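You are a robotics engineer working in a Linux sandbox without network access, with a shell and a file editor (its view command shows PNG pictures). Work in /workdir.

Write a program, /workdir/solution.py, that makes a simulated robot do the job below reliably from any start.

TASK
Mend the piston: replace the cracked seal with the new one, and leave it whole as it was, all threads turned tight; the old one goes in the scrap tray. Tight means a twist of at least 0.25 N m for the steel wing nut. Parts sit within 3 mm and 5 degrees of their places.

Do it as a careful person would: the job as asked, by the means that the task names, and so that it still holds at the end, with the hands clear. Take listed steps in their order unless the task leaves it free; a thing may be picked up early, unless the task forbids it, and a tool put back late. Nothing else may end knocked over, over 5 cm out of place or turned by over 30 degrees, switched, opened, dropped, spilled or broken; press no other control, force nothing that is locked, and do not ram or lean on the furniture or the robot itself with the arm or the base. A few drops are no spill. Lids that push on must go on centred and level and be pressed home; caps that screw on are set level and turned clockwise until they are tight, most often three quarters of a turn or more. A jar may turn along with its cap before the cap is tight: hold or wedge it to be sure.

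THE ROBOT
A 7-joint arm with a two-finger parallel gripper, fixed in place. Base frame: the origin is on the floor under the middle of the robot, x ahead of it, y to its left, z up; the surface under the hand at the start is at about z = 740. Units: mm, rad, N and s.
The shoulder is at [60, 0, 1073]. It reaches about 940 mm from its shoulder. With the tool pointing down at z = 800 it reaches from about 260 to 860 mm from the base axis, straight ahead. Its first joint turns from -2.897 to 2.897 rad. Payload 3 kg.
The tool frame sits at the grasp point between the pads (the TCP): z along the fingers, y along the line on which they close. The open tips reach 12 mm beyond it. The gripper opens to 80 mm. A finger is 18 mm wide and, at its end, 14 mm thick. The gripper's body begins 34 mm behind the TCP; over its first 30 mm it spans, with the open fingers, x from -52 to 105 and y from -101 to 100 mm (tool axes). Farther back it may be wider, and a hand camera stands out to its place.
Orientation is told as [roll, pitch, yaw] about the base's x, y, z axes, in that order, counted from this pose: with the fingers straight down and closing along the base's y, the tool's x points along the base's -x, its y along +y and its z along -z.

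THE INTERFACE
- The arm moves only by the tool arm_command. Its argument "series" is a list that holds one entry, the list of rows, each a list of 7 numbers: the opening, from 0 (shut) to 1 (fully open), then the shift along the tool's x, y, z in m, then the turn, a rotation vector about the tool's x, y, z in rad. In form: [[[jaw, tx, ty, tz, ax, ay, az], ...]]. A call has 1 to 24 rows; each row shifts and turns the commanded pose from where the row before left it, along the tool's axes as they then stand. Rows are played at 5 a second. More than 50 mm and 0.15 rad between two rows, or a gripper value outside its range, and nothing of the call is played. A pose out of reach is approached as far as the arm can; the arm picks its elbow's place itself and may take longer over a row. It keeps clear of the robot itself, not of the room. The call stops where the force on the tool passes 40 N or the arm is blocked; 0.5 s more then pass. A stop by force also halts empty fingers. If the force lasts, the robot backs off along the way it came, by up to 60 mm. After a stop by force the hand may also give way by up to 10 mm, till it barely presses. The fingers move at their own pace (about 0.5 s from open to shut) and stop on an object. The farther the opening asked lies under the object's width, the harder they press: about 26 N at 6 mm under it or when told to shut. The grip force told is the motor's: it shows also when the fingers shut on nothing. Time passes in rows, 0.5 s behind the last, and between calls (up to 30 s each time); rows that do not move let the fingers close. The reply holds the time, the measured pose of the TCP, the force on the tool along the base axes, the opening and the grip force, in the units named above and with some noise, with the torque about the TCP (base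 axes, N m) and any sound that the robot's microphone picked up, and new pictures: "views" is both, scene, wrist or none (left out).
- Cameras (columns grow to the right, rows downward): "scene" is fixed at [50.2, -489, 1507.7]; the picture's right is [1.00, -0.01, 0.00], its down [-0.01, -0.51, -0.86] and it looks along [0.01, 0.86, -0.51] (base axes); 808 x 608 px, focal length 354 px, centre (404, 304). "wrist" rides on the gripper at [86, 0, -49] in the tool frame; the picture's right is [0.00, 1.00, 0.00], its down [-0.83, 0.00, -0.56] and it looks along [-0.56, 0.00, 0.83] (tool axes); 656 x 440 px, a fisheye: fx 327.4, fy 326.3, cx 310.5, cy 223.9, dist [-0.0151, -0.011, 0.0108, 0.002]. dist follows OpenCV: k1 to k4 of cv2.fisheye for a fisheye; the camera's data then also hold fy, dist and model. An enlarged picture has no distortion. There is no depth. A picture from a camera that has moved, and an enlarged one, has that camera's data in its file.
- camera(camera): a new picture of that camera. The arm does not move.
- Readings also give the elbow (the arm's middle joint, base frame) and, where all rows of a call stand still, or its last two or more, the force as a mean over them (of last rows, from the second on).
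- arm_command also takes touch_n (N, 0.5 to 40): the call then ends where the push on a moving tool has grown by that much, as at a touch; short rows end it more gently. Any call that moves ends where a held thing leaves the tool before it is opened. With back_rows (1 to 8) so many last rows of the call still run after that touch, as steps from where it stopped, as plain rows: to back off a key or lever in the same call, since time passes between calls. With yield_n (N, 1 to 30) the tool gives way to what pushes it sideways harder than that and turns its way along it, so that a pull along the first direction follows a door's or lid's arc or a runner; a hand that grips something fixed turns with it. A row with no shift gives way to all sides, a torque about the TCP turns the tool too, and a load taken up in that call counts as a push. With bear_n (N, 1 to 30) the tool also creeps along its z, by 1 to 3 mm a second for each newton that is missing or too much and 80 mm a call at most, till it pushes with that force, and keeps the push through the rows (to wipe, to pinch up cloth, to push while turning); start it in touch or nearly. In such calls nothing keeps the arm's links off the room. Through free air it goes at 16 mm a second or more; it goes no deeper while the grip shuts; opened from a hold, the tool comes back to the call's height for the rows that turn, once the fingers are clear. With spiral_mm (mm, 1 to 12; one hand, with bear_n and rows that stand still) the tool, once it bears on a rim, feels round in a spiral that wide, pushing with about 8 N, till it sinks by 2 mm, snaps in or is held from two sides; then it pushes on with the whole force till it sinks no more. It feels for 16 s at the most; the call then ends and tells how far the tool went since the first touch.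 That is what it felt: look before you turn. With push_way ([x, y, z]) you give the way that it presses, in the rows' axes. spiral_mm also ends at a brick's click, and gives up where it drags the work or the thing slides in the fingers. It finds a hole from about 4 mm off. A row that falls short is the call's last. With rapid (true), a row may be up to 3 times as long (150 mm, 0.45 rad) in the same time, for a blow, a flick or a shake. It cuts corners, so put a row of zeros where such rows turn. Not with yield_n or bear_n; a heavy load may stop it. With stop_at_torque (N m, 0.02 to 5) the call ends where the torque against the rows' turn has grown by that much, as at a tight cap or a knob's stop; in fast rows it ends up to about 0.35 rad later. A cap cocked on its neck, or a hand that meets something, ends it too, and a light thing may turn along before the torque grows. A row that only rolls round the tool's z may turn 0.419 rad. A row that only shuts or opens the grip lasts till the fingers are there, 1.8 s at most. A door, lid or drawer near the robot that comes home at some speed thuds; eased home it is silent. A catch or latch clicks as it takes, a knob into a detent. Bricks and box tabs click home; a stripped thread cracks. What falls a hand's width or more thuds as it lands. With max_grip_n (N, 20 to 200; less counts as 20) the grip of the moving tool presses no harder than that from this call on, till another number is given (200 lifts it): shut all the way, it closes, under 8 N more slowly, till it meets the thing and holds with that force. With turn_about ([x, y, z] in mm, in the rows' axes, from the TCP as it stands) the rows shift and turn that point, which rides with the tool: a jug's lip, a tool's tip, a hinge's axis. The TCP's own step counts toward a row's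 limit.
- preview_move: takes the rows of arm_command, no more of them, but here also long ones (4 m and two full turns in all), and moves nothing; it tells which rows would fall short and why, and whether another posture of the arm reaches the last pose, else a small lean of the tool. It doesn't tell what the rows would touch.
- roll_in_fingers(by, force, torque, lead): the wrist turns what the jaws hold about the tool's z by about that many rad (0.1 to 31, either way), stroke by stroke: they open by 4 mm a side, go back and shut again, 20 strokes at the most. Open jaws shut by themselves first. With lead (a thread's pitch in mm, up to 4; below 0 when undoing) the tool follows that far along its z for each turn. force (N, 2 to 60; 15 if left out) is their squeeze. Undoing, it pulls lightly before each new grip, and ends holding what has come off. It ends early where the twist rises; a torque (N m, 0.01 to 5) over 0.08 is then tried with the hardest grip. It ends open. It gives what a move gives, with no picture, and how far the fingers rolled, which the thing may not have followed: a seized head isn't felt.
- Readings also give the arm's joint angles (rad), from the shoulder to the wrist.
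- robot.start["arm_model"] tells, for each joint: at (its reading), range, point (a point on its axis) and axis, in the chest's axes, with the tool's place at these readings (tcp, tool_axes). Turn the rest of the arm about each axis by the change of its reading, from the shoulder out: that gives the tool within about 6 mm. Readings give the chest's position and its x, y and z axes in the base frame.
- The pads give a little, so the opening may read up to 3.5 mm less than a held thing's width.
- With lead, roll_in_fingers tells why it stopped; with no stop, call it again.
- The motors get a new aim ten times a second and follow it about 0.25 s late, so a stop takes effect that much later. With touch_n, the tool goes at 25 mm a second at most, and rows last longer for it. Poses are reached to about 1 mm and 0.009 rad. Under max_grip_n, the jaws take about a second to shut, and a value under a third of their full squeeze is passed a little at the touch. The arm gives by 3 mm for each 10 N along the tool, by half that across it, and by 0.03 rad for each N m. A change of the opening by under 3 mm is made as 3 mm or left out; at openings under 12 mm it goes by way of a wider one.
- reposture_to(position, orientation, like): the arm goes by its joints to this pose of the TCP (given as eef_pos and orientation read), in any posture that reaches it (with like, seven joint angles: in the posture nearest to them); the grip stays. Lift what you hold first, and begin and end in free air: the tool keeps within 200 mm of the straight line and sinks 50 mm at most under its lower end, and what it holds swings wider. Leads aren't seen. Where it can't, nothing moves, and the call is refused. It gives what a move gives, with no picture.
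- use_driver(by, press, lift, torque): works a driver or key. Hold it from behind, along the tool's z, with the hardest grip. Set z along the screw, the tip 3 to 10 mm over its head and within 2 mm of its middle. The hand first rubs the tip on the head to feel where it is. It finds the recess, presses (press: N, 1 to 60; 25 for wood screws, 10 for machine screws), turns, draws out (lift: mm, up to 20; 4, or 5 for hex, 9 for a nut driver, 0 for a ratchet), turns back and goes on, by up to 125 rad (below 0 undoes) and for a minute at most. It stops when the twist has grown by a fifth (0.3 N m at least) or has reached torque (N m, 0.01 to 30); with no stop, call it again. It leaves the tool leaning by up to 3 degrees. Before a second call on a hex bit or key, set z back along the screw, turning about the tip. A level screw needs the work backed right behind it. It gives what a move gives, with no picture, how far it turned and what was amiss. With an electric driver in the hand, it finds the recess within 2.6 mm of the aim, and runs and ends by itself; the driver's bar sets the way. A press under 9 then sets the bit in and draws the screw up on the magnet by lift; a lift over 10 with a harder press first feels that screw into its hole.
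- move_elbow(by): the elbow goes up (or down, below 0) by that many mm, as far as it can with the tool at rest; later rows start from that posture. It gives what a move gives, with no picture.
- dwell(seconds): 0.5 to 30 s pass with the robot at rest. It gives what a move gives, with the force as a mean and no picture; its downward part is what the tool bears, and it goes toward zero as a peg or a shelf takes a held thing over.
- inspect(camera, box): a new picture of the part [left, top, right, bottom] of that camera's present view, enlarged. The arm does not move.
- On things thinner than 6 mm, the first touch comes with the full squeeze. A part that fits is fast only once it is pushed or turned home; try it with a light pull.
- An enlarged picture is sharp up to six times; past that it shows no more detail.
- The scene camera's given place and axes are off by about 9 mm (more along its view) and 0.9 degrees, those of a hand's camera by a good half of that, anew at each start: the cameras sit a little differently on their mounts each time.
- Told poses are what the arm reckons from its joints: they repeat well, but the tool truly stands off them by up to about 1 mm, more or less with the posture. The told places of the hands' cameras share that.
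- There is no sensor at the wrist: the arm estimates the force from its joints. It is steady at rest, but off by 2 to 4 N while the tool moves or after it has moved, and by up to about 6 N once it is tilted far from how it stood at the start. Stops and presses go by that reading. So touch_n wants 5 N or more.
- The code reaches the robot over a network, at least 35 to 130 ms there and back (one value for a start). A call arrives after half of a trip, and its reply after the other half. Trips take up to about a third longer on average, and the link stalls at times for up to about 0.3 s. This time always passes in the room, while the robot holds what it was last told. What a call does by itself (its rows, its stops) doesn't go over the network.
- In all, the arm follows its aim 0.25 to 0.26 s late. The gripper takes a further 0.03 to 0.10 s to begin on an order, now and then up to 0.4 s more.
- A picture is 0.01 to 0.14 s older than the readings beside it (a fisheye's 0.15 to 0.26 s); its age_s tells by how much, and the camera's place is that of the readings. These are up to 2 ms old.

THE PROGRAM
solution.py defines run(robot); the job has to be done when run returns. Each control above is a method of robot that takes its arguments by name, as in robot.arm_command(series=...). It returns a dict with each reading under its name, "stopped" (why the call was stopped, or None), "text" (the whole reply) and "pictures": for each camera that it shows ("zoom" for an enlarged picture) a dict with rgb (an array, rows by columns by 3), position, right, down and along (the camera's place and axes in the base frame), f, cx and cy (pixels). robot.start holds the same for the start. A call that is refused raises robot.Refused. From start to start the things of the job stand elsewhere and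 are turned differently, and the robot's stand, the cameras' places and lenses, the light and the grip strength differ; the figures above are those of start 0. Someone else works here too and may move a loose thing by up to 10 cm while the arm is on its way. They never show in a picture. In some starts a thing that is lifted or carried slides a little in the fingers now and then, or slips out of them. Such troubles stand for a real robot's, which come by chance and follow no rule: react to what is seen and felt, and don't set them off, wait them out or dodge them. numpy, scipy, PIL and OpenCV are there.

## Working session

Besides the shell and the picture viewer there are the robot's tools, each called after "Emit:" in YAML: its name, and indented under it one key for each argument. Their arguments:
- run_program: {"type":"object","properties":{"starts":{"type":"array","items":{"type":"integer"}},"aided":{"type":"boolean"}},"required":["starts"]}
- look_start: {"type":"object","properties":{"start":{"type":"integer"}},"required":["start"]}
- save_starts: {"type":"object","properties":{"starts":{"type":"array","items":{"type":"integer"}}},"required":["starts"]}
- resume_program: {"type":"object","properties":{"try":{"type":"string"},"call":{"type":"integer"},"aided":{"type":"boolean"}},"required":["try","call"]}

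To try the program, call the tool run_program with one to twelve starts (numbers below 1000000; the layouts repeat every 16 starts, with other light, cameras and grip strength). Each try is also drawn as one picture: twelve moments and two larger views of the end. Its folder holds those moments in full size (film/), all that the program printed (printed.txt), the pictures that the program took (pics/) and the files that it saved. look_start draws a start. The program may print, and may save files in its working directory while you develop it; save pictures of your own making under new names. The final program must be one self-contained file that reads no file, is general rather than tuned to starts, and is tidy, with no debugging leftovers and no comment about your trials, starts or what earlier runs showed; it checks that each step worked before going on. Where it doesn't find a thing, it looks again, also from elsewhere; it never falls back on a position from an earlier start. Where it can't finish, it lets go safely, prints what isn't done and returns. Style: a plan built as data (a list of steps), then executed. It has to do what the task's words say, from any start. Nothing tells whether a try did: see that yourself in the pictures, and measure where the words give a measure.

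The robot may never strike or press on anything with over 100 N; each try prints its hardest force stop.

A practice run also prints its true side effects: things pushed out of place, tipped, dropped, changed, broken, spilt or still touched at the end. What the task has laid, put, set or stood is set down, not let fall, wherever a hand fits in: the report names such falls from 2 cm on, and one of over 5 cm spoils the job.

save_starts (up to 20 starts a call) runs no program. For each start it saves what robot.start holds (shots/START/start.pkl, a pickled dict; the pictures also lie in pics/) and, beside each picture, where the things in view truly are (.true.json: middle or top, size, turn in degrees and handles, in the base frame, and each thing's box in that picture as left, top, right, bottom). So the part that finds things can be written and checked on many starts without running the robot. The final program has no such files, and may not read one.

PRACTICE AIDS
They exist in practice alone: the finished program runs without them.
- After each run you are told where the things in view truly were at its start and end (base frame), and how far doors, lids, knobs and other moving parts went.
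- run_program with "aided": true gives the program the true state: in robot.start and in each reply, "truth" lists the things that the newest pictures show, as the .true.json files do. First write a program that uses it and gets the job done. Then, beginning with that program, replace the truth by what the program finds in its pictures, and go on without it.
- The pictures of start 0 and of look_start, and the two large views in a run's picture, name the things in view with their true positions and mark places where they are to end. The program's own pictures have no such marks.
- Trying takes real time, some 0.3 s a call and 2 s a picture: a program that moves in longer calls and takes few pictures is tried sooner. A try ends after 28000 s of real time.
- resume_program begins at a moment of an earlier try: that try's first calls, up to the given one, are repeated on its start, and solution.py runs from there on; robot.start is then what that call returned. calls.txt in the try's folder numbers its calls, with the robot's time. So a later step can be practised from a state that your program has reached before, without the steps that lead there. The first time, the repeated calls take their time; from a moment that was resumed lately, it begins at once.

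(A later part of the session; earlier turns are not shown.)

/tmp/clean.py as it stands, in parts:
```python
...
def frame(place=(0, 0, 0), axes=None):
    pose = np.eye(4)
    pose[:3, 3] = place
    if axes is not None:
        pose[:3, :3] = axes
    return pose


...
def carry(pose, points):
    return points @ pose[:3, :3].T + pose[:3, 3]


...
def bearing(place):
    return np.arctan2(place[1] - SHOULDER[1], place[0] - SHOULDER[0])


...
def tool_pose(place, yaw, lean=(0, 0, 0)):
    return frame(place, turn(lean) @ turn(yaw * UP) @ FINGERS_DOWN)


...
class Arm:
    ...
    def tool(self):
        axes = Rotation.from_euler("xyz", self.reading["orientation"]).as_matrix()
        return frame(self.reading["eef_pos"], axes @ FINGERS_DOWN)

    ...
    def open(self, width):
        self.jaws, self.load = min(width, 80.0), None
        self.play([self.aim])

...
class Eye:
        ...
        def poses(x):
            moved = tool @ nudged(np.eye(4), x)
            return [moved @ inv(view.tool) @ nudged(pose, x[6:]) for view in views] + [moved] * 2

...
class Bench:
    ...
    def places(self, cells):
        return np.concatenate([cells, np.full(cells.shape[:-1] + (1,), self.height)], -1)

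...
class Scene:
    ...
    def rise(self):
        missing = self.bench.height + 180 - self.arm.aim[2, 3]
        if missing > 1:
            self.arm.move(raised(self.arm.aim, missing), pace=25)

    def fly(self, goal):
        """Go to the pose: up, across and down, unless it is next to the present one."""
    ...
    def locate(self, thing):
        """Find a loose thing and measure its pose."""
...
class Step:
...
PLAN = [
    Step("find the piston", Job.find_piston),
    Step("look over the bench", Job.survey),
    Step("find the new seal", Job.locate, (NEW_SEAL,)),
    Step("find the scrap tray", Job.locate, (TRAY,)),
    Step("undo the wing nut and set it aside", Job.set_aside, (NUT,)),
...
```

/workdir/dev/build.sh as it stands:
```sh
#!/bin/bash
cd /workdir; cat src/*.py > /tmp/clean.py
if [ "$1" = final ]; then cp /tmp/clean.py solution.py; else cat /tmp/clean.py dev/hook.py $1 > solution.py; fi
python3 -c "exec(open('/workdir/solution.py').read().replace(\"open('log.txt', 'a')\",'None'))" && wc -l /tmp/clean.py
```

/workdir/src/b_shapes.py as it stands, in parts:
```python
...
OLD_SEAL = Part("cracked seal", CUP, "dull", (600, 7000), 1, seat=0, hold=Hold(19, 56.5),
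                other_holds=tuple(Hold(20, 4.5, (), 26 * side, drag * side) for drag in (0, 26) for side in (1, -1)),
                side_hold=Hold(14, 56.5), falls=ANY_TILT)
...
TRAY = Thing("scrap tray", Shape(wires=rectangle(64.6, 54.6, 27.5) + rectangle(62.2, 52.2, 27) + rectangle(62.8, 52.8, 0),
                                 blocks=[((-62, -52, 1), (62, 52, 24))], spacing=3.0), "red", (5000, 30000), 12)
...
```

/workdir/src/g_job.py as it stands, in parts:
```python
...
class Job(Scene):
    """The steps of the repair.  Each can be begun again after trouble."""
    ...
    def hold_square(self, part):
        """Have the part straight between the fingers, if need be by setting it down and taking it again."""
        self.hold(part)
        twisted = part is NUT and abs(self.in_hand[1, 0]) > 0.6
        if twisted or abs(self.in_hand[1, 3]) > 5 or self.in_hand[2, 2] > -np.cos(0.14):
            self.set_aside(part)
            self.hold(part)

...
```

```bash
cd /workdir; cat src/d_arm.py src/e_bench.py src/f_scene.py
```

```text
# ----------------------------------------------------------- arm and camera

class Arm:
    """Moves the tool to poses in the base frame and keeps track of the commanded pose."""

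    def __init__(self, robot):
        self.robot, self.reading = robot, robot.start
        self.aim, self.jaws = self.tool, min(self.opening, 80.0)
        self.load = None        # the part in the fingers
        self.at_rest = True

    @property
    def tool(self):
        axes = Rotation.from_euler("xyz", self.reading["orientation"]).as_matrix()
        return frame(self.reading["eef_pos"], axes @ FINGERS_DOWN)

    @property
    def opening(self):
        return self.reading["opening"]

    def play(self, poses, **guards):
        """Go through the poses, a row each; returns whether a guard ended the move."""
        for first in range(0, len(poses), 24):
            batch = poses[first:first + 24]
            steps = [inv(a) @ b for a, b in zip([self.aim, *batch], batch)]
            rows = [np.r_[self.jaws / 80, step[:3, 3] / 1000, turn_of(step)].round(7).tolist() for step in steps]
            self.reading = self.robot.arm_command(series=[rows], **guards)
            self.aim, self.at_rest = batch[-1], False
            stop = self.reading["stopped"] or ""
            if "row's line" in stop:
                self.aim = raised(self.aim, self.tool[2, 3] - self.aim[2, 3])
            elif stop or "out of reach" in self.reading["text"]:
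                self.aim = self.tool
            self.check_load()
            if "asked" in stop:
                return True
            if stop or norm(self.tool[:3, 3] - batch[-1][:3, 3]) > 12:
                self.aim = self.tool
                raise Trouble(f"the arm fell short of its aim ({stop or 'out of reach'})")
        return False

    def check_load(self):
        if self.load and self.opening < self.held_at - min(6, self.held_at / 2):
            part, self.load = self.load, None
            raise Slip(part)

    def move(self, goal, pace=40.0, twist=0.14, **guards):
        return self.play(way(self.aim, goal, pace, twist), **guards)

    def feel_to(self, goal, pace=4.0, push=6.0):
        """Go straight up or down; returns whether the tool met something."""
        if self.move(goal, pace, touch_n=push):
            return True
        held_back = self.tool[2, 3] - goal[2, 3]
        if abs(held_back) > 3:
            self.play([raised(goal, held_back)])
        return abs(held_back) > 3

    def feel_for_hole(self):
        """Bear down lightly and circle till the load drops on."""
        down = self.aim[:3, :3].T @ -UP
        self.reading = self.robot.arm_command(series=[[[self.jaws / 80, 0, 0, 0, 0, 0, 0]] * 2], bear_n=6,
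                                              spiral_mm=3, push_way=down.round(4).tolist())
        self.aim, self.at_rest = self.tool, False
        self.check_load()

    def line_up(self, goal, within):
        """Come straight down to the pose, and again until the tool stands true."""
        for _ in range(4):
            self.move(raised(goal, 10), pace=25)
            self.move(goal, pace=4)
            self.aim = self.tool
            if apart(self.aim[:3, 3], goal[:3, 3]) < within:
                return

    def open(self, width):
        self.jaws, self.load = min(width, 80.0), None
        self.play([self.aim])

    def shut(self):
        self.jaws = 0.0
        self.play([self.aim] * 2)
        self.held_at = self.opening

    def settle(self):
        if not self.at_rest:
            self.reading, self.at_rest = self.robot.dwell(seconds=0.5), True
            self.check_load()

    def twist(self):
        """The mean torque on the tool about the vertical."""
        return np.mean([self.robot.dwell(seconds=0.5)["ft_torque"][2] for _ in range(6)])


class Eye:
    """The wrist camera, and where it truly sits on the tool."""

    def __init__(self, arm):
        self.arm = arm
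        picture = arm.reading["pictures"]["wrist"]
        self.lens = View(picture, arm.tool)
        axes = np.column_stack([picture[axis] for axis in ("right", "down", "along")])
        self.mount = inv(arm.tool) @ frame(picture["position"], axes)

    def camera(self, view):
        return view.tool @ self.mount

    def wide(self):
        self.arm.settle()
        return View(self.arm.robot.camera(camera="wrist")["pictures"]["wrist"], self.arm.tool)

    def close_up(self, place, radius):
        self.arm.settle()
        seen = carry(inv(self.arm.tool @ self.mount), place)
        half = int(np.clip(radius * self.lens.focal[0] / norm(seen), 55, self.lens.size.min() / 2))
        middle = np.clip(self.lens.pixels(seen), half, self.lens.size - half).astype(int)
        reply = self.arm.robot.inspect(camera="wrist", box=np.r_[middle - half, middle + half].tolist())
        return View(reply["pictures"]["zoom"], self.arm.tool)

    def measure(self, shape, guesses, search, spread, screens=()):
        """Take a close-up and fit the shape to it; returns the pose, the share of edges found and the view.

        search is how far to look sideways and in height, and in what steps; spread is how far
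        shift and turn may then change.
        """
        sideways, height, step = search
        middle, radius = shape.ball
        view = self.close_up(carry(guesses[0], middle), 1.1 * radius + sideways)
        screens = [(hand(self.arm.opening), view.tool), *screens]
        spans = sideways, sideways, height
        return *match(shape, view, self.camera(view), guesses, spans, step, spread, screens), view

    def align_on_fingers(self):
        """Find the camera's place roughly, from the open fingers."""
        self.arm.open(80)
        shape = pads(self.arm.opening)
        views = [self.close_up(carry(self.arm.tool, np.array([0, side * 48, 2])), 30) for side in (-1, 1)]
        shifts = grid((17, 1), (17, 1), (17, 1))
        ratings = sum(rate_shifts(shape, inv(self.mount), view, [], shifts, 1.0) for view in views)
        tool = shifted(inv(self.mount), shifts[ratings.argmax()])
        self.fingers = [(shape, view, []) for view in views]
        x, found = adjust(self.fingers, lambda x: [tool @ nudged(np.eye(4), x)] * 2,
                          (3, 3, 3, 0.015, 0.015, 0.015), (1.5, 1, 0.6, 0.4))
        if found.min() < 0.6:
            raise Trouble("the fingers are not clear in the picture")
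        self.mount = inv(tool @ nudged(np.eye(4), x))

    def align_on(self, shape, pose, views):
        """Fit the camera's place and the pose of a shape seen from several sides; returns that pose."""
        tool = inv(self.mount)

        def poses(x):
            moved = tool @ nudged(np.eye(4), x)
            return [moved @ inv(view.tool) @ nudged(pose, x[6:]) for view in views] + [moved] * 2

        sightings = [(shape, view, []) for view in views] + self.fingers
        x, found = adjust(sightings, poses, (2, 2, 2, 0.015, 0.015, 0, 3, 3, 3, 0, 0, 0.2),
                          (2.5, 1.5, 1, 0.6, 0.4))
        if found.min() < 0.5:
            raise Trouble("the pictures of the piston do not agree")
        self.mount = inv(poses(x)[-1])
        return nudged(pose, x[6:])


# -------------------------------------------------------------- the bench

def tone(rgb, size):
    return np.log(cv2.medianBlur(np.ascontiguousarray(rgb), size).astype(np.float32) + 12)


def disc(radius):
    return cv2.getStructuringElement(cv2.MORPH_ELLIPSE, (2 * int(radius) + 1,) * 2)


def largest(mask):
    count, labels, stats, _ = cv2.connectedComponentsWithStats(mask.astype(np.uint8), connectivity=4)
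    return labels == (1 + stats[1:, cv2.CC_STAT_AREA].argmax() if count > 1 else -1)


def coloured(tint, colour):
    """Which of these tones, taken against the bench's grey, have the colour."""
    red, yellow = tint[..., 0] - tint[..., 1], tint[..., 1] - tint[..., 2]
    orange = (red > 0.12) & (yellow > 0.22)
    bright_red = (red > 0.65) & (yellow < 0.25)
    return {"green": red < -0.09, "red": bright_red, "orange": orange, "dull": ~orange & (red < 0.65),
            "steel": ~bright_red}[colour]


class Bench:
    """The bench top in plan, put together from wide pictures."""

    CELL = 4.0

    def __init__(self):
        self.height = 740.0
        self.cells = np.stack(np.meshgrid(np.arange(-100, 1200, self.CELL), np.arange(-1000, 1000, self.CELL),
                                          indexing="ij"), -1)
        self.bare = np.zeros(self.cells.shape[:2], bool)    # when last seen
        self.top = self.bare.astype(np.uint8)               # seen bare at any time, with the small things on it

    def places(self, cells):
        return np.concatenate([cells, np.full(cells.shape[:-1] + (1,), self.height)], -1)

    def index(self, places):
        return tuple(np.round((places[..., :2] - self.cells[0, 0]) / self.CELL).astype(int).T)

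    def take_in(self, view, camera, screens):
        """Enter what a wide picture shows, save where a screen (shape, pose) hides the bench."""
        self.eye = camera[:3, 3]
        points = self.places(self.cells)
        rays = carry(inv(camera), points)
        pixels = view.pixels(rays).astype(np.float32)
        self.seen = (view.shows(pixels) & (unit(rays)[..., 2] > 0.55)
                     & (apart(points, self.eye) < 2.0 * (self.eye[2] - self.height)))
        for shape, pose in screens:
            self.seen[self.seen] = ~shape.hides(carry(inv(pose), self.eye), carry(inv(pose), points[self.seen]), 4)
        rgb = view.picture["rgb"]
        without_joints = tone(cv2.morphologyEx(rgb, cv2.MORPH_CLOSE, disc(2)), 5)
        warmth = cv2.blur(without_joints[..., 0] - without_joints[..., 2], (3, 3))
        smooth = ((cv2.morphologyEx(without_joints, cv2.MORPH_GRADIENT, disc(1)).max(-1) < 0.075)
                  & (cv2.morphologyEx(warmth, cv2.MORPH_GRADIENT, disc(3)) < 0.085))
        plain = largest(cv2.morphologyEx(smooth.astype(np.uint8), cv2.MORPH_OPEN, disc(2)))
        self.grey = np.median(without_joints[plain], 0)
        self.tint = cv2.remap(tone(rgb, 3) - self.grey, pixels, None, cv2.INTER_LINEAR)
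        plain = cv2.remap(plain.astype(np.uint8), pixels, None, cv2.INTER_NEAREST)
        specks = cv2.morphologyEx(plain, cv2.MORPH_CLOSE, disc(2)) > 0
        self.bare[self.seen] = (specks & (np.ptp(self.tint, axis=-1) < 0.45))[self.seen]
        self.top = cv2.morphologyEx(self.top | self.bare, cv2.MORPH_CLOSE, disc(90 / self.CELL))

    def spots(self, colour, area):
        """Places where the last picture shows a patch of this colour and area on the bench."""
        mask = coloured(self.tint, colour).astype(np.uint8)
        if colour in ("dull", "steel"):
            mask = cv2.erode(mask, disc(5))
        mask = cv2.morphologyEx(mask & self.seen & ~self.bare, cv2.MORPH_CLOSE, disc(1))
        _, labels, stats, _ = cv2.connectedComponentsWithStats(mask)
        sizes = stats[:, cv2.CC_STAT_AREA] * self.CELL ** 2
        found = []
        for label in np.flatnonzero((sizes > area[0]) & (sizes < area[1])):
            patch = (labels == label).astype(np.uint8)
            around = (cv2.dilate(patch, disc(7)) > cv2.dilate(patch, disc(3))) & self.seen
            if around.any() and self.bare[around].mean() > 0.3 and self.top[patch > 0].mean() > 0.5:
                place = self.places(self.cells[patch > 0].mean(0))
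                found.append(place + (self.eye - place) * [1, 1, 0] * 15 / (self.eye[2] - self.height))
        return found

    def room(self):
        """For each cell, how far the bare bench reaches to all sides."""
        return cv2.distanceTransform(self.bare.astype(np.uint8), cv2.DIST_L2, 5) * self.CELL

    def fence(self):
        """Points on a wall behind the open bench top: whatever stands beyond it may be tall."""
        line = np.vstack(cv2.findContours(self.top, cv2.RETR_LIST, cv2.CHAIN_APPROX_NONE)[0])[::3, 0]
        foot = self.places(self.cells[line[:, 1], line[:, 0]])
        foot = foot[self.top[self.index(foot + 16 * unit(SHOULDER - foot))] > 0]
        return np.vstack([foot + height * UP for height in range(10, 300, 40)])


# ------------------------------------------------- finding things and room

class Scene:
    """What stands where, how to look at it and where the hand fits in."""

    def __init__(self, arm):
        self.arm, self.eye, self.bench = arm, Eye(arm), Bench()
        self.piston = None
        self.stack = [OLD_SEAL, FOLLOWER, NUT]      # the parts on the rod
        self.poses = {}                             # where things were last seen
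        self.in_hand = None                         # the load's pose in the tool frame

    # Getting about

    def rise(self):
        missing = self.bench.height + 180 - self.arm.aim[2, 3]
        if missing > 1:
            self.arm.move(raised(self.arm.aim, missing), pace=25)

    def fly(self, goal):
        """Go to the pose: up, across and down, unless it is next to the present one."""
        if apart(self.arm.aim[:3, 3], goal[:3, 3]) > 8 or norm(turn_of(inv(self.arm.aim) @ goal)) > 0.15:
            self.rise()
            above = raised(goal, max(self.bench.height + 180 - goal[2, 3], 0))
            self.arm.move(above, pace=30 if self.arm.load else 45)
        if norm(self.arm.aim - goal) > 0.01:
            self.arm.move(goal, pace=25)

    def obstacles(self, apart_from):
        """Points on the things that stand on the bench, and plumb below them."""
        bodies = [(thing.shape, pose) for thing, pose in self.poses.items()
                  if thing not in (apart_from, self.arm.load, *self.stack)]
        bodies += [(piston_with(*self.stack), self.piston), (CLAMP, self.piston)]
        points = np.vstack([carry(pose, shape.skin[::3]) for shape, pose in bodies])
        points = np.vstack([points - depth * UP for depth in range(0, 130, 16)])
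        return points[points[:, 2] > self.bench.height]

    def roomiest(self, tools, opening, apart_from=None):
        """The best of these tool poses to come down to, and the hand's clearance there."""
        tools = [tool for tool in tools if in_reach(tool) and in_reach(raised(tool, 100))
                 and carry(tool, OVERHANGS)[:, 2].min() > self.bench.height + 5]
        if not tools:
            return None, 0.0
        body = hand(opening, [CAMERA_BLOCK])
        things, fence = (points[apart(points, tools[0][:3, 3]) < 280]
                         for points in (self.obstacles(apart_from), self.bench.fence()))
        choices = []
        for tool in tools:
            place, (yaw, lean) = tool[:3, 3], yaw_and_lean(tool)
            pairs = (body, tool, things), (body, tool, fence), (WRIST, tool_pose(place, bearing(place), lean), things)
            room = min(shape.distance(carry(inv(pose), points)).min(initial=22) for shape, pose, points in pairs)
            choices.append((6 * np.sqrt(room) - 40 * norm(lean) - 2 * abs(yaw - bearing(place)), tool, room))
        return max(choices, key=lambda choice: choice[0])[1:]

    def free_spot(self):
        """A place on the bare bench, in easy reach and well clear of everything."""
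        cells, room = self.bench.cells, self.bench.room()
        for thing, pose in self.poses.items():
            if thing not in (self.arm.load, *self.stack):
                room = np.minimum(room, apart(cells, pose[:3, 3]) - thing.shape.ball[1])
        gap, radius = apart(cells, self.piston[:3, 3]), apart(cells, SHOULDER)
        merit = (np.minimum(room, 130) - 0.1 * gap - 0.6 * np.maximum(240 - gap, 0)
                 - np.maximum(abs(radius - 550) - 110, 0))
        best = np.unravel_index(merit.argmax(), merit.shape)
        if room[best] < 45:
            raise Trouble("there is no free place on the bench")
        return self.bench.places(cells[best])

    # Looking

    def vantage(self, place, back, height, yaw=0.0, lean=0.0):
        """A tool pose that far back from a place and over the bench, with the yaw from the arm's bearing."""
        angle = bearing(place)
        radius = max(apart(place, SHOULDER) - back, 350)
        return tool_pose([*(SHOULDER + radius * heading(angle))[:2], self.bench.height + height],
                         angle + yaw, -lean * heading(angle + np.pi / 2))

    def lookouts(self):
        """Poses from which the whole bench is seen."""
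        middle = bearing((self.arm.tool if self.piston is None else self.piston)[:3, 3])
        return [self.vantage(SHOULDER + radius * heading(np.clip(middle + side, -1.4, 1.4)), 0, 350, lean=lean)
                for side, radius, lean in ((0.4, 430, 0.3), (-0.4, 430, 0.3), (-0.2, 600, 0.1),
                                           (0.2, 600, 0.1), (0.9, 400, 0.2), (-0.9, 400, 0.2))]

    def look_round(self, lookout=None):
        if lookout is not None:
            self.fly(lookout)
        view = self.eye.wide()
        screens = [(hand(self.arm.opening, [LOAD_BLOCK] if self.arm.load else []), view.tool)]
        if self.piston is not None:
            screens.append((piston_bounds(*self.stack), self.piston))
        self.bench.take_in(view, self.eye.camera(view), screens)

    def screens(self, apart_from):
        """What may hide a thing in a close-up."""
        screens = [(part.shape, self.poses[part]) for part in self.stack if part is not apart_from]
        screens.append((piston_with(), self.piston))
        if self.arm.load:
            screens.append((self.arm.load.shape, self.arm.tool @ self.in_hand))
        return screens

    def find_piston(self):
        """Try each green patch on the bench for the clamp with the piston on it."""
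        for lookout in [None, *self.lookouts()]:
            self.look_round(lookout)
            for spot in sorted(self.bench.spots("green", CLAMP_AREA), key=lambda spot: apart(spot, SHOULDER)):
                self.fly(self.vantage(spot, 190, 290))
                self.eye.align_on_fingers()
                self.look_round()
                spot = min(self.bench.spots("green", CLAMP_AREA), key=lambda seen: apart(seen, spot), default=spot)
                guesses = NUT.standing(spot + PLATE_OVER_BENCH * UP)
                pose, share, _ = self.eye.measure(piston_with(*self.stack), guesses, (30, 15, 3), SHIFT_AND_YAW)
                if share > 0.4:
                    return self.gauge_piston(pose)
        raise Trouble("the piston is nowhere to be seen")

    def gauge_piston(self, pose):
        """Measure the piston from several sides, which also tells the camera's true place."""
        shape, poses, views = piston_with(*self.stack), [], []
        for back, height, yaw in ((20, 200, 0), (0, 190, -1.5), (0, 190, 1.5)):
            self.bench.height = pose[2, 3] - PLATE_OVER_BENCH
            self.arm.move(self.vantage(pose[:3, 3], back, height, yaw))
            guesses = [pose] if poses else NUT.standing(pose[:3, 3])
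            pose, share, view = self.eye.measure(shape, guesses, (9, 9, 1.5), SHIFT_AND_YAW)
            if share < 0.5:
                raise Trouble("the piston is not clear in the picture")
            poses.append(pose)
            views.append(view)
        pose = frame(np.mean([seen[:3, 3] for seen in poses], 0), pose[:3, :3])
        self.piston = self.eye.align_on(shape, pose, views)
        self.bench.height = self.piston[2, 3] - PLATE_OVER_BENCH
        self.poses.update({part: self.seat(part) for part in self.stack})

    def seat(self, part):
        return raised(self.piston, part.seat)

    def see_on_rod(self, part, guesses, span, least=0.5):
        """Whether the camera shows the part on the rod, within span of the guesses' height."""
        guesses = [frame([*self.piston[:2, 3], guess[2, 3]], guess[:3, :3]) for guess in guesses]
        sideways, spread = (0, (0.3, 0.3, 2, 0, 0, 0.2)) if part is NUT else (1.5, (1, 1, 2, 0.02, 0.02, 0))
        pose, share, view = self.eye.measure(part.shape, guesses, (sideways, span, 1.5), spread, self.screens(part))
        seen = share > least and self.has_colour(part, pose, view)
        if seen:
            self.poses[part] = pose
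        return seen

    def over_seat(self, part):
        return self.poses[part][2, 3] - self.seat(part)[2, 3]

    def has_colour(self, thing, pose, view):
        """Tells the two seals apart."""
        if thing.shape is not CUP:
            return True
        wall = carry(inv(self.eye.camera(view)) @ pose, CUP.creases[0] * [0.85, 0.85, 0.5] + 5 * UP)
        pixels = view.pixels(wall)
        column, row = pixels[view.shows(pixels)].astype(int).T
        orange = coloured(tone(view.picture["rgb"], 5)[row, column] - self.bench.grey, "orange").mean()
        return (orange > 0.35) == (thing.colour == "orange")

    def recognise(self, thing, guesses, span, least=0.5):
        """Whether a close-up shows the thing within span of the guesses."""
        search, spread = (span, 0, max(1.2, span / 12)), SHIFT_AND_TURN if fallen(guesses[0]) else SHIFT_AND_YAW
        pose, share, view = self.eye.measure(thing.shape, guesses, search, spread, self.screens(thing))
        seen = share > least and self.has_colour(thing, pose, view)
        if seen:
            self.poses[thing] = pose
        return seen

    def resting(self, thing, place):
        """The poses that a thing may have about a place, on the bench or in the tray: upright, then fallen."""
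        place = self.bench.places(place[:2])
        if thing is TRAY:
            return [thing.standing(place)]
        by_tray = TRAY in self.poses and apart(place, self.poses[TRAY][:3, 3]) < 90
        in_tray = thing.standing(place + TRAY_FLOOR * UP) if by_tray else []
        return [thing.standing(place) + in_tray, thing.lying(place + TRAY_FLOOR / 2 * by_tray * UP)]

    def leads(self, thing):
        """Places to look for a thing: where it was, then patches of its colour, seen from more and more sides."""
        last = self.poses.get(thing, self.piston)[:3, 3]
        if thing in self.poses:
            yield last
        others = np.array([pose[:3, 3] for other, pose in self.poses.items() if other not in (thing, TRAY)])
        for lookout in [None, *self.lookouts()]:
            self.look_round(lookout)
            spots = [spot for spot in self.bench.spots(thing.colour, thing.area) if apart(spot, SHOULDER) < 900]
            yield from sorted(spots, key=lambda spot: (
                apart(spot, others).min() < 30 or apart(spot, self.piston[:3, 3]) < 65, apart(spot, last)))[:3]
            if thing is not TRAY and TRAY in self.poses and apart(last, self.poses[TRAY][:3, 3]) < 150:
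                yield self.poses[TRAY][:3, 3]

    def locate(self, thing):
        """Find a loose thing and measure its pose."""
        tried = []
        for place in self.leads(thing):
            if any(apart(place, other) < 12 for other in tried):
                continue
            tried.append(place)
            for yaw in (0, 0.9) if thing is NUT else (0,):
                vantages = [self.vantage(place, back, 180, yaw) for back in range(0, 240, 30)]
                vantage, _ = self.roomiest(vantages, 80, thing)
                if vantage is not None:
                    self.fly(vantage)
                    if any(self.recognise(thing, guesses, 32) for guesses in self.resting(thing, place)):
                        return self.poses[thing]
        raise Trouble(f"the {thing.name} is nowhere to be seen")

    def check_grip(self):
        """Measure how the load sits in the fingers; it may have slid and turned between the pads."""
        part = self.arm.load
        middle, radius = part.shape.ball
        view = self.eye.close_up(carry(self.arm.tool @ self.in_hand, middle), 1.1 * radius + 5)
        guesses = [frame(axes=turn([0, pitch, 0])) @ self.in_hand @ frame(axes=turn(yaw * UP))
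                   for pitch, yaw in grid((0.6, 0.075), (0.45 if part is NUT else 0, 0.075))]
        pose, share = match(part.shape, view, self.eye.mount, guesses, (9, 0, 12), 1.5, (1, 1, 1, 0.02, 0.1, 0.15),
                            [(hand(self.arm.opening), np.eye(4))])
        if share < 0.55:
            raise Trouble(f"the {part.name} is not clear in the fingers")
        self.in_hand = pose
```

```bash
cd /workdir; cat src/g_job.py src/h_plan.py
```

```text
# ----------------------------------------------------------------- the job

LEANS = np.arange(-6, 9) * 0.06         # about the line on which the fingers close
MOST_LEAN, MOST_TIP = 1.25, 0.56        # of the hand and of the part, when a fallen part is stood up
OVER_WINGS = Hold(31, 30)               # a fingertip over each wing of the fallen nut
SWING_OPENING = 66.0                    # lets the fingers pass the nut's wings
STROKE_SWING = YAW_SWING - 0.05
BRISK, GENTLE, CREEP = 0.4, 0.131, 0.06     # turn per row
TIGHT = 0.58                            # N m as read, which leaves room for the reading's error


def yaws_at(place, along=()):
    """The hand's yaws to choose from: along these lines, or else any."""
    if len(along):
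        return (np.array(along) + np.pi * np.arange(-2, 3)[:, None]).ravel()
    return bearing(place) + np.arange(-7, 14) * np.pi / 12


class Job(Scene):
    """The steps of the repair.  Each can be begun again after trouble."""

    def grasp(self, part, grip, hold):
        """Come down round a part and shut the fingers on it, which centres it between the pads."""
        self.arm.line_up(raised(grip, 32), within=1.0)
        if self.arm.feel_to(grip, push=8):
            raise Trouble(f"the fingers met something on their way to the {part.name}")
        self.arm.shut()
        if not max(hold.width - 5, 0.6) < self.arm.opening < hold.width + 3:
            raise Trouble(f"the fingers did not get hold of the {part.name}")
        pose = inv(self.arm.tool) @ self.poses[part]
        squared = turn(swing(pose[:3, 2], pose[:3, 2] * [1, 0, 1])) @ pose[:3, :3]
        self.arm.load, self.in_hand = part, frame([pose[0, 3], -hold.offset, pose[2, 3]], squared)

    def grips(self, pose, hold, leans):
        """The tool poses for a hold; on a fallen part the hand leans toward the part's top."""
        sideways = abs(pose[2, 2]) < 0.98
        along = [np.arctan2(pose[1, 2], pose[0, 2])] if sideways else yaw_of(pose) + np.array(hold.yaws)
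        for yaw, lean in product(yaws_at(pose[:3, 3], along), leans):
            across = heading(yaw + np.pi / 2)
            place = carry(pose, hold.height * UP) + (hold.offset + hold.drag) * across
            place[2] = max(place[2], self.bench.height + 12.5 + 4 * abs(lean))
            grip = tool_pose(place, yaw, lean * across)
            if grip[:2, 2] @ pose[:2, 2] < 0.1:
                yield grip

    def choose_grip(self, part, pose):
        """The tool pose, the opening to come with and the kind of hold: the first with room, or the roomiest."""
        if fallen(pose):
            options = product([part.side_hold], (26, 14), ([-0.38], [0.5], [-0.2, 0.25], [0]))
        else:
            options = product((part.hold, *part.other_holds), (22, 10), [LEANS])
        choices = []
        for hold, spare, leans in options:
            opening = hold.width + spare + 2 * abs(hold.drag)
            grip, room = self.roomiest(self.grips(pose, hold, leans), opening, apart_from=part)
            choices.append((room, grip, opening, hold))
            if room > 7:
                break
        room, *choice = max(choices, key=lambda choice: choice[0])
        if room < 1.5:
            raise Trouble(f"the hand does not fit in at the {part.name}")
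        return choice

    def level_wings(self, pose):
        """Press both wings of the fallen nut down; resting on one, it would roll out of the grip."""
        press, room = self.roomiest(self.grips(pose, OVER_WINGS, [0]), OVER_WINGS.width, apart_from=NUT)
        if room > 1.5:
            self.arm.open(OVER_WINGS.width)
            self.fly(raised(press, 35))
            self.arm.feel_to(raised(press, 5), push=8)
            self.rise()

    def pick_up(self, part):
        """Take a loose part from the bench."""
        pose = self.locate(part)
        if part is NUT and abs(pose[2, 0]) > 0.2:
            self.level_wings(pose)
            pose = self.locate(part)
        grip, opening, hold = self.choose_grip(part, pose)
        self.arm.open(opening)
        self.fly(raised(grip, 42))
        if not self.recognise(part, [pose], 5):
            raise Trouble(f"the {part.name} is no longer where it was")
        self.grasp(part, shifted(grip, (self.poses[part] - pose)[:3, 3] * [1, 1, 0]), hold)
        self.rise()

    def take_off(self, part):
        """Take the topmost part off the rod."""
        if part is NUT:
            self.unscrew()
        else:
            self.arm.open(part.hold.width + 22)
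            self.fly(self.vantage(self.piston[:3, 3], 0, 170))
            if not self.see_on_rod(part, [self.poses[part]], 3):
                raise Trouble(f"the {part.name} is not seen on the rod")
            place = self.poses[part][:3, 3] + part.hold.height * UP
            self.grasp(part, tool_pose(place, bearing(place)), part.hold)
            if not self.lift_off(part, pace=4, pull=15):
                self.arm.open(part.hold.width + 22)
                raise Trouble(f"the {part.name} does not come off the rod")
        self.rise()

    def lift_off(self, part, pace, pull):
        """Draw the gripped part up till it is clear of the rod; returns whether it came."""
        start, self.arm.load = self.arm.aim, part
        self.stack.remove(part)
        if self.arm.feel_to(raised(start, self.piston[2, 3] + ROD_TOP + 6 - self.foot_height()), pace, pull):
            self.arm.load = None
            self.stack.append(part)
            self.arm.feel_to(start)
        return self.arm.load is part

    def hold(self, part):
        if self.arm.load is not part:
            (self.take_off if part in self.stack else self.pick_up)(part)
        self.check_grip()

    def placing(self, place, yaw, tip=0.0):
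        """The tool pose, with this yaw, that stands the load on a place: upright, or tipped to lessen the lean."""
        lean = yaw_and_lean(inv(self.in_hand))[1]
        tool = self.arm.load.shape.stood_on(place, turn(-tip * unit(lean))) @ inv(self.in_hand)
        return spun(tool, place, yaw - yaw_and_lean(tool)[0])

    def foot_height(self):
        return self.arm.load.shape.lowest(self.arm.tool @ self.in_hand)

    def bring_over(self, place):
        """Bring the load over a place; returns the tip and the gap that the hand's room calls for there."""
        lean = norm(yaw_and_lean(inv(self.in_hand))[1])
        ways = product(np.arange(max(lean - MOST_LEAN, 0), lean + 0.01, 0.06), (0, 9, 18))
        for tip, gap in sorted(ways, key=lambda way: (max(way[0], MOST_TIP), way[1])):
            goals = [self.placing(place + gap * UP, yaw, tip) for yaw in yaws_at(place)]
            goal, room = self.roomiest(goals, self.arm.opening + 10)
            if room > 2:
                self.fly(raised(goal, 40))
                self.check_grip()
                return tip, gap
        raise Trouble(f"the hand does not fit in where the {self.arm.load.name} is to go")

    def set_down(self, place, tip, gap):
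        """Lower the load onto the place below it and let go; if it is tipped, it settles on its foot."""
        part = self.arm.load
        goal = self.placing(place + gap * UP, yaw_and_lean(self.arm.aim)[0], tip)
        if norm(turn_of(inv(self.arm.aim) @ goal)) > 0.1:
            raise Trouble(f"the {part.name} has turned in the fingers")
        self.arm.feel_to(raised(goal, -4))
        if self.foot_height() > place[2] + gap + 3:
            raise Trouble(f"the {part.name} did not come down where it should")
        self.poses[part] = frame(place)
        self.arm.open(self.arm.opening + 10)
        self.arm.move(raised(self.arm.aim, 45), pace=12)
        if not self.recognise(part, part.standing(place), 6 + 12 * tip):
            raise Trouble(f"the {part.name} does not stand where it was put")

    def set_aside(self, part):
        self.hold(part)
        spot = self.free_spot()
        for _ in range(3):
            self.fly(self.vantage(spot, 0, 200))
            self.look_round()
            if self.bench.room()[self.bench.index(spot)] > 60:
                break
            spot = self.free_spot()
        self.set_down(spot, *self.bring_over(spot))

    def hold_square(self, part):
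        """Have the part straight between the fingers, if need be by setting it down and taking it again."""
        self.hold(part)
        twisted = part is NUT and abs(self.in_hand[1, 0]) > 0.6
        if twisted or abs(self.in_hand[1, 3]) > 5 or self.in_hand[2, 2] > -np.cos(0.14):
            self.set_aside(part)
            self.hold(part)

    def scrap(self, part):
        self.hold_square(part)
        tray = self.locate(TRAY)
        tip, gap = self.bring_over(tray[:3, 3] + TRAY_FLOOR * UP)
        if not self.recognise(TRAY, [tray], 5, least=0.42):
            raise Trouble("the tray is no longer where it was")
        self.set_down(self.poses[TRAY][:3, 3] + TRAY_FLOOR * UP, tip, gap)

    def put_on(self, part):
        """Bring a part over the rod, slide it down and let go; the nut goes as far as its thread."""
        self.hold_square(part)
        top = self.piston[:3, 3] + ROD_TOP * UP
        yaws = yaws_at(top, [yaw_of(self.piston) + WING_LEAD] if part is NUT else ())
        goal, _ = self.roomiest([self.placing(top + 40 * UP, yaw) for yaw in yaws], self.arm.opening)
        if goal is None:
            raise Trouble("the rod is out of reach")
        yaw = yaw_and_lean(goal)[0]
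        self.fly(goal)
        for _ in range(3):
            self.arm.line_up(self.placing(top + 6 * UP, yaw), within=0.4)
            self.check_grip()
            if apart((self.arm.tool @ self.in_hand)[:3, 3], top) < 0.6:
                break
        rest = self.seat(part)[:3, 3] + (THREAD_LENGTH if part is NUT else 0) * UP
        self.arm.feel_to(self.placing(rest - 4 * UP, yaw), pace=3)
        if self.foot_height() > top[2] - 2:
            self.arm.feel_for_hole()
        if self.foot_height() > rest[2] + 2.5:
            raise Trouble(f"the {part.name} did not go down the rod")
        self.poses[part] = self.arm.tool @ self.in_hand
        self.stack.append(part)
        self.arm.open(SWING_OPENING if part is NUT else part.hold.width + 22)

    def seated(self, part):
        """Whether a look shows the part on the rod, as far down as it slides."""
        if part not in self.stack:
            return False
        if part is NUT:
            return self.over_nut() < THREAD_LENGTH + 2
        self.fly(self.vantage(self.piston[:3, 3], 0, 160))
        if not self.see_on_rod(part, [self.poses[part]], 4):
            raise Trouble(f"the {part.name} is not seen on the rod")
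        return abs(self.over_seat(part)) < 2

    def fit(self, part):
        if not self.seated(part):
            self.put_on(part)
            if not self.seated(part):
                raise Trouble(f"the {part.name} is not on its seat")

    # The wing nut

    def over_nut(self):
        """Open the fingers and measure the wings' heading; returns how far the nut stands over its seat."""
        if self.arm.jaws != SWING_OPENING:
            self.arm.open(SWING_OPENING)
        if apart(self.arm.aim[:3, 3], self.piston[:3, 3]) > 5:
            self.fly(self.vantage(self.piston[:3, 3], 0, 180))
        if not (self.see_on_rod(NUT, [self.poses[NUT]], 1.5, least=0.7)
                or self.see_on_rod(NUT, NUT.standing(self.seat(NUT)[:3, 3] + 5 * UP), 9)):
            raise Trouble("the wing nut is not seen on the rod")
        return self.over_seat(NUT)

    def grip_nut(self, sense):
        """Grip the hub to undo the nut (sense 1) or to do it up (-1); returns the angle for one stroke."""
        place = np.r_[self.piston[:2, 3], self.poses[NUT][2, 3] + NUT.hold.height]
        first = bearing(place) + MID_YAW - sense * STROKE_SWING
        used = sense * (yaw_of(self.poses[NUT]) - first) % np.pi
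        grip = tool_pose(place, first + sense * used)
        if norm(self.arm.aim[:3, 3] - place) < 5 and norm(yaw_and_lean(self.arm.aim)[1]) < 0.05:
            level = tool_pose(place, yaw_and_lean(self.arm.aim)[0])
            self.arm.play([level, *way(level, grip, 40, BRISK)])
            self.arm.shut()
        else:
            self.fly(raised(grip, 42))
            self.grasp(NUT, grip, NUT.hold)
        self.arm.load, self.in_hand = None, inv(grip) @ self.poses[NUT]
        return sense * min(np.pi, 2 * STROKE_SWING - used)

    def turn_nut(self, angle, twist, **guards):
        """Turn the gripped nut along its thread; returns whether a guard ended the turn."""
        goal = raised(spun(self.arm.aim, self.piston[:3, 3], angle), THREAD_PITCH * angle / (2 * np.pi))
        stopped = self.arm.move(goal, twist=twist, **guards)
        self.poses[NUT] = self.arm.aim @ self.in_hand
        return stopped

    def unscrew(self):
        """Undo the nut till a light pull lifts it; it is then in the fingers."""
        for _ in range(24):
            height = self.over_nut()
            stroke = self.grip_nut(1)
            near_end = height > THREAD_LENGTH - 1.2
            if near_end and self.lift_off(NUT, pace=1.5, pull=8):
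                return
            self.turn_nut(stroke, GENTLE if near_end or height < 0.5 else BRISK, stop_at_torque=0.9)
        raise Trouble("the wing nut does not come loose")

    def turn_home(self):
        """Turn on in small steps; the pads slip round the hub till the wings bear on the fingers."""
        for _ in range(22):
            if not in_reach(spun(self.arm.aim, self.piston[:3, 3], -CREEP)):
                break
            self.turn_nut(-CREEP, GENTLE)
            if self.arm.reading["ft_torque"][2] > TIGHT - 0.15 and self.arm.twist() > TIGHT:
                return True
        return False

    def tighten(self):
        """Run the nut down to its seat and turn it till the twist is there."""
        for _ in range(30):
            near_seat = self.over_nut() < 2
            stopped = self.turn_nut(self.grip_nut(-1), GENTLE if near_seat else BRISK, stop_at_torque=0.4)
            if stopped and near_seat and self.turn_home():
                self.arm.open(SWING_OPENING)
                return
        raise Trouble("the wing nut does not get tight")

    # Before and after

    def survey(self):
        for lookout in self.lookouts()[:2]:
            self.look_round(lookout)

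    def inspect_tray(self):
        """See that the cracked seal is still in the tray, or put it there."""
        seal = self.locate(OLD_SEAL)
        if (abs((inv(self.locate(TRAY)) @ seal)[:2, 3]) > 45).any():
            self.scrap(OLD_SEAL)

    def inspect_piston(self):
        self.fly(self.vantage(self.piston[:3, 3], 0, 180))
        if abs(self.over_nut()) > 1.5:
            raise Trouble("the wing nut is not down on the follower")

    def stand_clear(self):
        self.fly(self.vantage(self.piston[:3, 3], 250, 330))

    def recover(self, trouble):
        """Free the hand and lift it clear, ready for another go; a lost part may have slid down the rod."""
        place = self.arm.tool[:3, 3]
        if isinstance(trouble, Slip):
            self.poses[trouble.part] = frame(self.bench.places(place[:2]))
        if self.arm.load is None and self.arm.jaws == 0:
            self.arm.open(self.arm.opening + 25)
        self.rise()
        if self.arm.load:
            yaw = wrap(yaw_and_lean(self.arm.aim)[0] - bearing(place) + 0.8, 2.0)
            self.fly(self.vantage(place, 40, 200, yaw))
        if isinstance(trouble, Slip) and apart(place, self.piston[:3, 3]) < 60:
            part = trouble.part
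            self.arm.open(80)
            self.fly(self.vantage(self.piston[:3, 3], 0, 190))
            if self.see_on_rod(part, part.standing(self.piston[:3, 3] + 24 * UP), 26):
                self.stack.append(part)

    def let_go(self):
        if self.arm.load:
            self.set_aside(self.arm.load)
        self.rise()


@dataclass(frozen=True)
class Step:
    what: str
    action: callable
    things: tuple = ()


PLAN = [
    Step("find the piston", Job.find_piston),
    Step("look over the bench", Job.survey),
    Step("find the new seal", Job.locate, (NEW_SEAL,)),
    Step("find the scrap tray", Job.locate, (TRAY,)),
    Step("undo the wing nut and set it aside", Job.set_aside, (NUT,)),
    Step("take off the follower and set it aside", Job.set_aside, (FOLLOWER,)),
    Step("put the cracked seal in the scrap tray", Job.scrap, (OLD_SEAL,)),
    Step("put the new seal on the rod", Job.fit, (NEW_SEAL,)),
    Step("put the follower back", Job.fit, (FOLLOWER,)),
    Step("put the wing nut back", Job.fit, (NUT,)),
    Step("turn the wing nut tight", Job.tighten),
    Step("check the piston", Job.inspect_piston),
    Step("check the scrap tray", Job.inspect_tray),
    Step("stand clear", Job.stand_clear),
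]


def attempt(job, action, things=(), goes=12):
    """Do a step, beginning it again after trouble; returns the last trouble if it never went through."""
    trouble = None
    for _ in range(goes):
        try:
            if trouble:
                job.recover(trouble)
            action(job, *things)
            return None
        except (Trouble, job.arm.robot.Refused) as error:
            trouble = error
            print(f"Trouble: {trouble}.")
    return trouble


def run(robot):
    job = Job(Arm(robot))
    for number, step in enumerate(PLAN):
        trouble = attempt(job, step.action, step.things)
        if trouble:
            attempt(job, Job.recover, (trouble,), goes=2)
            attempt(job, Job.let_go, goes=3)
            print("Not done:", "; ".join(left.what for left in PLAN[number:]) + ".")
            return
    print("The piston has its new seal, and the cracked one is in the scrap tray.")
```

```bash
cd /workdir; cat dev/x_lay.py; echo ------; cat dev/x_state.py; echo ------; cat dev/x_lie0.py; echo -----; cat dev/lg.sh; cat dev/mm.py; cat dev/slips.py; ls runs | tail -30
```

```text
def lay(job, part, hold, pick_lean, lean):
    if part in job.stack: job.set_aside(part)
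    pose = job.locate(part)
    grips = [g for g in job.grips(pose, hold, [pick_lean])]
    grip, room = job.roomiest(grips, hold.width + 20, part)
    job.arm.open(hold.width + 20)
    job.fly(raised(grip, 42)); job.grasp(part, grip, hold); job.rise(); job.check_grip()
    spot = job.free_spot()
    job.fly(job.vantage(spot, 0, 200)); job.look_round()
    yaw = bearing(spot) + 1.57
    tool = tool_pose(spot, yaw, -lean * heading(yaw + np.pi / 2))
    low = part.shape.lowest(tool @ job.in_hand)
    tool = raised(tool, spot[2] + 3 - low)
    tool = raised(tool, max(0, job.bench.height + 6 - carry(tool, OVERHANGS)[:, 2].min()))
    job.fly(raised(tool, 40)); job.arm.move(tool, pace=6)
    job.poses[part] = frame(spot)
    job.arm.open(job.arm.opening + 30)
    job.arm.move(raised(job.arm.aim, 60), pace=12)
    job.rise()


def dump(job, part):
    job.hold(part)
    tray = job.locate(TRAY)
    job.fly(tool_pose(carry(tray, np.array([30., 22, 110])), bearing(tray[:3, 3])))
    job.poses[part] = frame(job.bench.places(job.arm.tool[:2, 3]))
    job.arm.open(80); job.rise()

PLAN[4:5] = [Step("lay nut", lay, (NUT, NUT.other_holds[1], 0.45, 1.1)), Step("nut", Job.set_aside, (NUT,)),
             Step("lay nut", lay, (NUT, NUT.other_holds[1], 0.7, 1.3)), Step("nut", Job.set_aside, (NUT,))]
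PLAN[9:9] = [Step("dump cup", dump, (OLD_SEAL,))]
------

def resumed(robot, stack, nut):
    robot.start=dict(robot.start); robot.start['pictures']=robot.camera(camera='wrist')['pictures']
    job=Job(Arm(robot))
    job.eye.mount=np.array([[-0.004153, -0.828295, -0.560164, 86.651217], [0.999972, -0.007067, 0.003104, -1.425174], [-0.006605, -0.560136, 0.8283, -46.39267], [0.0, 0.0, 0.0, 1.0]])
    job.piston=np.array([[0.001912, -0.999998, 0.0, 779.685317], [0.999998, 0.001912, 0.0, -200.485582], [0.0, 0.0, 1.0, 816.279042], [0.0, 0.0, 0.0, 1.0]]); job.bench.height=job.piston[2,3]-76
    job.stack=stack; job.poses.update({p:job.seat(p) for p in stack}); job.poses[NUT]=frame(nut)
    job.rise(); job.survey()
    return job
------
def _run(robot):
    job=resumed(robot,[OLD_SEAL,FOLLOWER],[608,-352,740]); arm=job.arm
    for k in range(7):
        try:
            job.pick_up(NUT); pose=job.poses[NUT]; job.check_grip()
            print('tilt %.0f roll %.2f'%(np.degrees(tilt_of(pose)),pose[2,0]),'lean',yaw_and_lean(arm.aim)[1],'o',arm.opening,'tip in hand',carry(job.in_hand,17.5*UP),job.in_hand[:3,2])
            now=arm.tool@job.in_hand
            goal=nudged(arm.tool,np.r_[0,0,0,swing(now[:3,2],unit(now[:3,2]*[1,1,0]))]) if fallen(now) else arm.tool
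            goal=nudged(goal,np.r_[0,0,0,(-1)**k*.25*unit(now[:3,2]*[1,1,0])])
            g2=spun(goal,now[:3,3],(-1)**(k//3)*0.9)
            arm.move(g2 if in_reach(g2) else goal); down=job.bench.height+4-job.foot_height()
            arm.move(raised(arm.aim,down+30),pace=25); arm.feel_to(raised(arm.aim,-30)); job.poses[NUT]=arm.tool@job.in_hand; arm.open(arm.opening+8); job.rise()
        except Trouble as e:
            print('  ',e); job.recover(e)
    job.set_aside(NUT)
-----
#!/bin/bash
# usage: lg.sh run  -> log without plain moves
grep -v "^ *[0-9.]* *#[0-9]* [0-9]*  \[.*o [0-9.]* *$" /workdir/runs/$1/log.txt | cut -c1-${2:-200}
import sys,glob,cv2,numpy as np
run=sys.argv[1]; ims=[]
for n in sys.argv[2:]:
    f=glob.glob(f'/workdir/runs/{run}/[mw]{int(n):03d}*.jpg')[0]; im=cv2.imread(f)
    ims.append(cv2.resize(im,(600,600),interpolation=cv2.INTER_AREA) if '/m' in f else im)
cols=3 if ims[0].shape[0]==600 else 1
ims+=[np.zeros_like(ims[0])]*(-len(ims)%cols)
cv2.imwrite('/tmp/v.png',np.vstack([np.hstack(ims[i:i+cols]) for i in range(0,len(ims),cols)]))
import re,glob,sys
for f in sorted(glob.glob('/workdir/runs/0*/log.txt')):
    if len(sys.argv)>1 and f.split('/')[-2]<sys.argv[1]: continue
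    L=open(f).read().split('\n')
    for i,l in enumerate(L):
        m=re.search(r'PRINT Trouble: the (.*) slipped',l)
        if not m: continue
        name=m.group(1)
        call=next((x for x in L[i::-1] if re.search(r' #\d+ ',x)),'')
        pos=re.search(r'\[([-\d., ]+)\]',call).group(1)
        tr=[x.split(name)[1] for x in L[max(0,i-4):i+8] if 'TRUE' in x and name in x]
        print(f.split('/')[-2],l.split()[0],name,'tcp',pos,'thud' if 'thud' in call else '',tr[-1:] )
014_start4
014_start8
015_start11
016_start8
017_start10
017_start11
017_start13
017_start15
017_start3
017_start5
018_start7
018_start9
019_start7
019_start9
020_start14
020_start4
021_start10
021_start13
021_start14
022_start106
022_start107
022_start108
022_start109
022_start110
022_start111
022_start112
022_start113
023_start106
024_start13
025_start13
```

```bash
cd /workdir; cat > dev/x_rim.py <<'EOF'

def dump(job, part, x, y, z):
    job.hold_square(part)
    tray = job.locate(TRAY)
    job.fly(tool_pose(carry(tray, np.array([x, y, z])), bearing(tray[:3, 3])))
    job.poses[part] = frame(job.bench.places(job.arm.tool[:2, 3]))
    job.arm.open(80); job.rise()

_steps = []
for _a in ((48., 0, 62), (0, 60., 62), (-66., 0, 62), (0, -42., 62)):
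    _steps += [Step("dump cup", dump, (OLD_SEAL, *_a)), Step("scrap", Job.scrap, (OLD_SEAL,))]
PLAN[6:] = _steps
EOF
dev/build.sh dev/x_rim.py
```

```text
1411 /tmp/clean.py
```

Emit:
run_program:
  starts: [108]
  aided: true

```text
start 108: the program ran to its end; ended at 445 s after 274 calls; force stops 0; side effects: none; picture: runs/026_start108/film.png
truly, at the start (base frame, mm): backing plate middle [658.0, 304.0, 813.0], turned -45.0 degrees; new seal middle [811.0, 248.0, 749.0], turned -21.0 degrees; brass follower middle [658.0, 304.0, 835.0], turned -45.0 degrees; steel wing nut middle [658.0, 304.0, 864.0], turned -45.0 degrees; cracked seal middle [658.0, 304.0, 825.0], turned -45.0 degrees; scrap tray top [634.0, 185.0, 744.0], turned -106.0 degrees
truly, at the end (base frame, mm): backing plate middle [658.0, 305.0, 813.0], turned -47.0 degrees; new seal middle [811.0, 248.0, 749.0], turned -21.0 degrees; brass follower middle [460.0, 515.0, 755.0], turned -16.0 degrees; steel wing nut middle [433.0, 258.0, 754.0], turned 138.0 degrees; cracked seal middle [641.0, 219.0, 762.0], turned -50.0 degrees; scrap tray top [634.0, 185.0, 744.0], turned -106.0 degrees; scrap tray middle [634.0, 185.0, 754.0], turned -106.0 degrees; leaflet middle [847.0, 527.0, 873.0], turned -39.0 degrees
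Trouble: the wing nut slipped out of the fingers.
Trouble: the hand does not fit in at the cracked seal.
Trouble: the hand does not fit in at the cracked seal.
Trouble: the hand does not fit in at the cracked seal.
Trouble: the hand does not fit in at the cracked seal.
Trouble: the hand does not fit in at the cracked seal.
Trouble: the hand does not fit in at the cracked seal.
Trouble: the hand does not fit in at the cracked seal.
Trouble: the hand does not fit in at the cracked seal.
Trouble: the hand does not fit in at the cracked seal.
Trouble: the hand does not fit in at the cracked seal.
Trouble: the hand does not fit in at the cracked seal.
Trouble: the hand does not fit in at the cracked seal.
Not done: scrap; dump cup; scrap; dump cup; scrap; dump cup; scrap.
```

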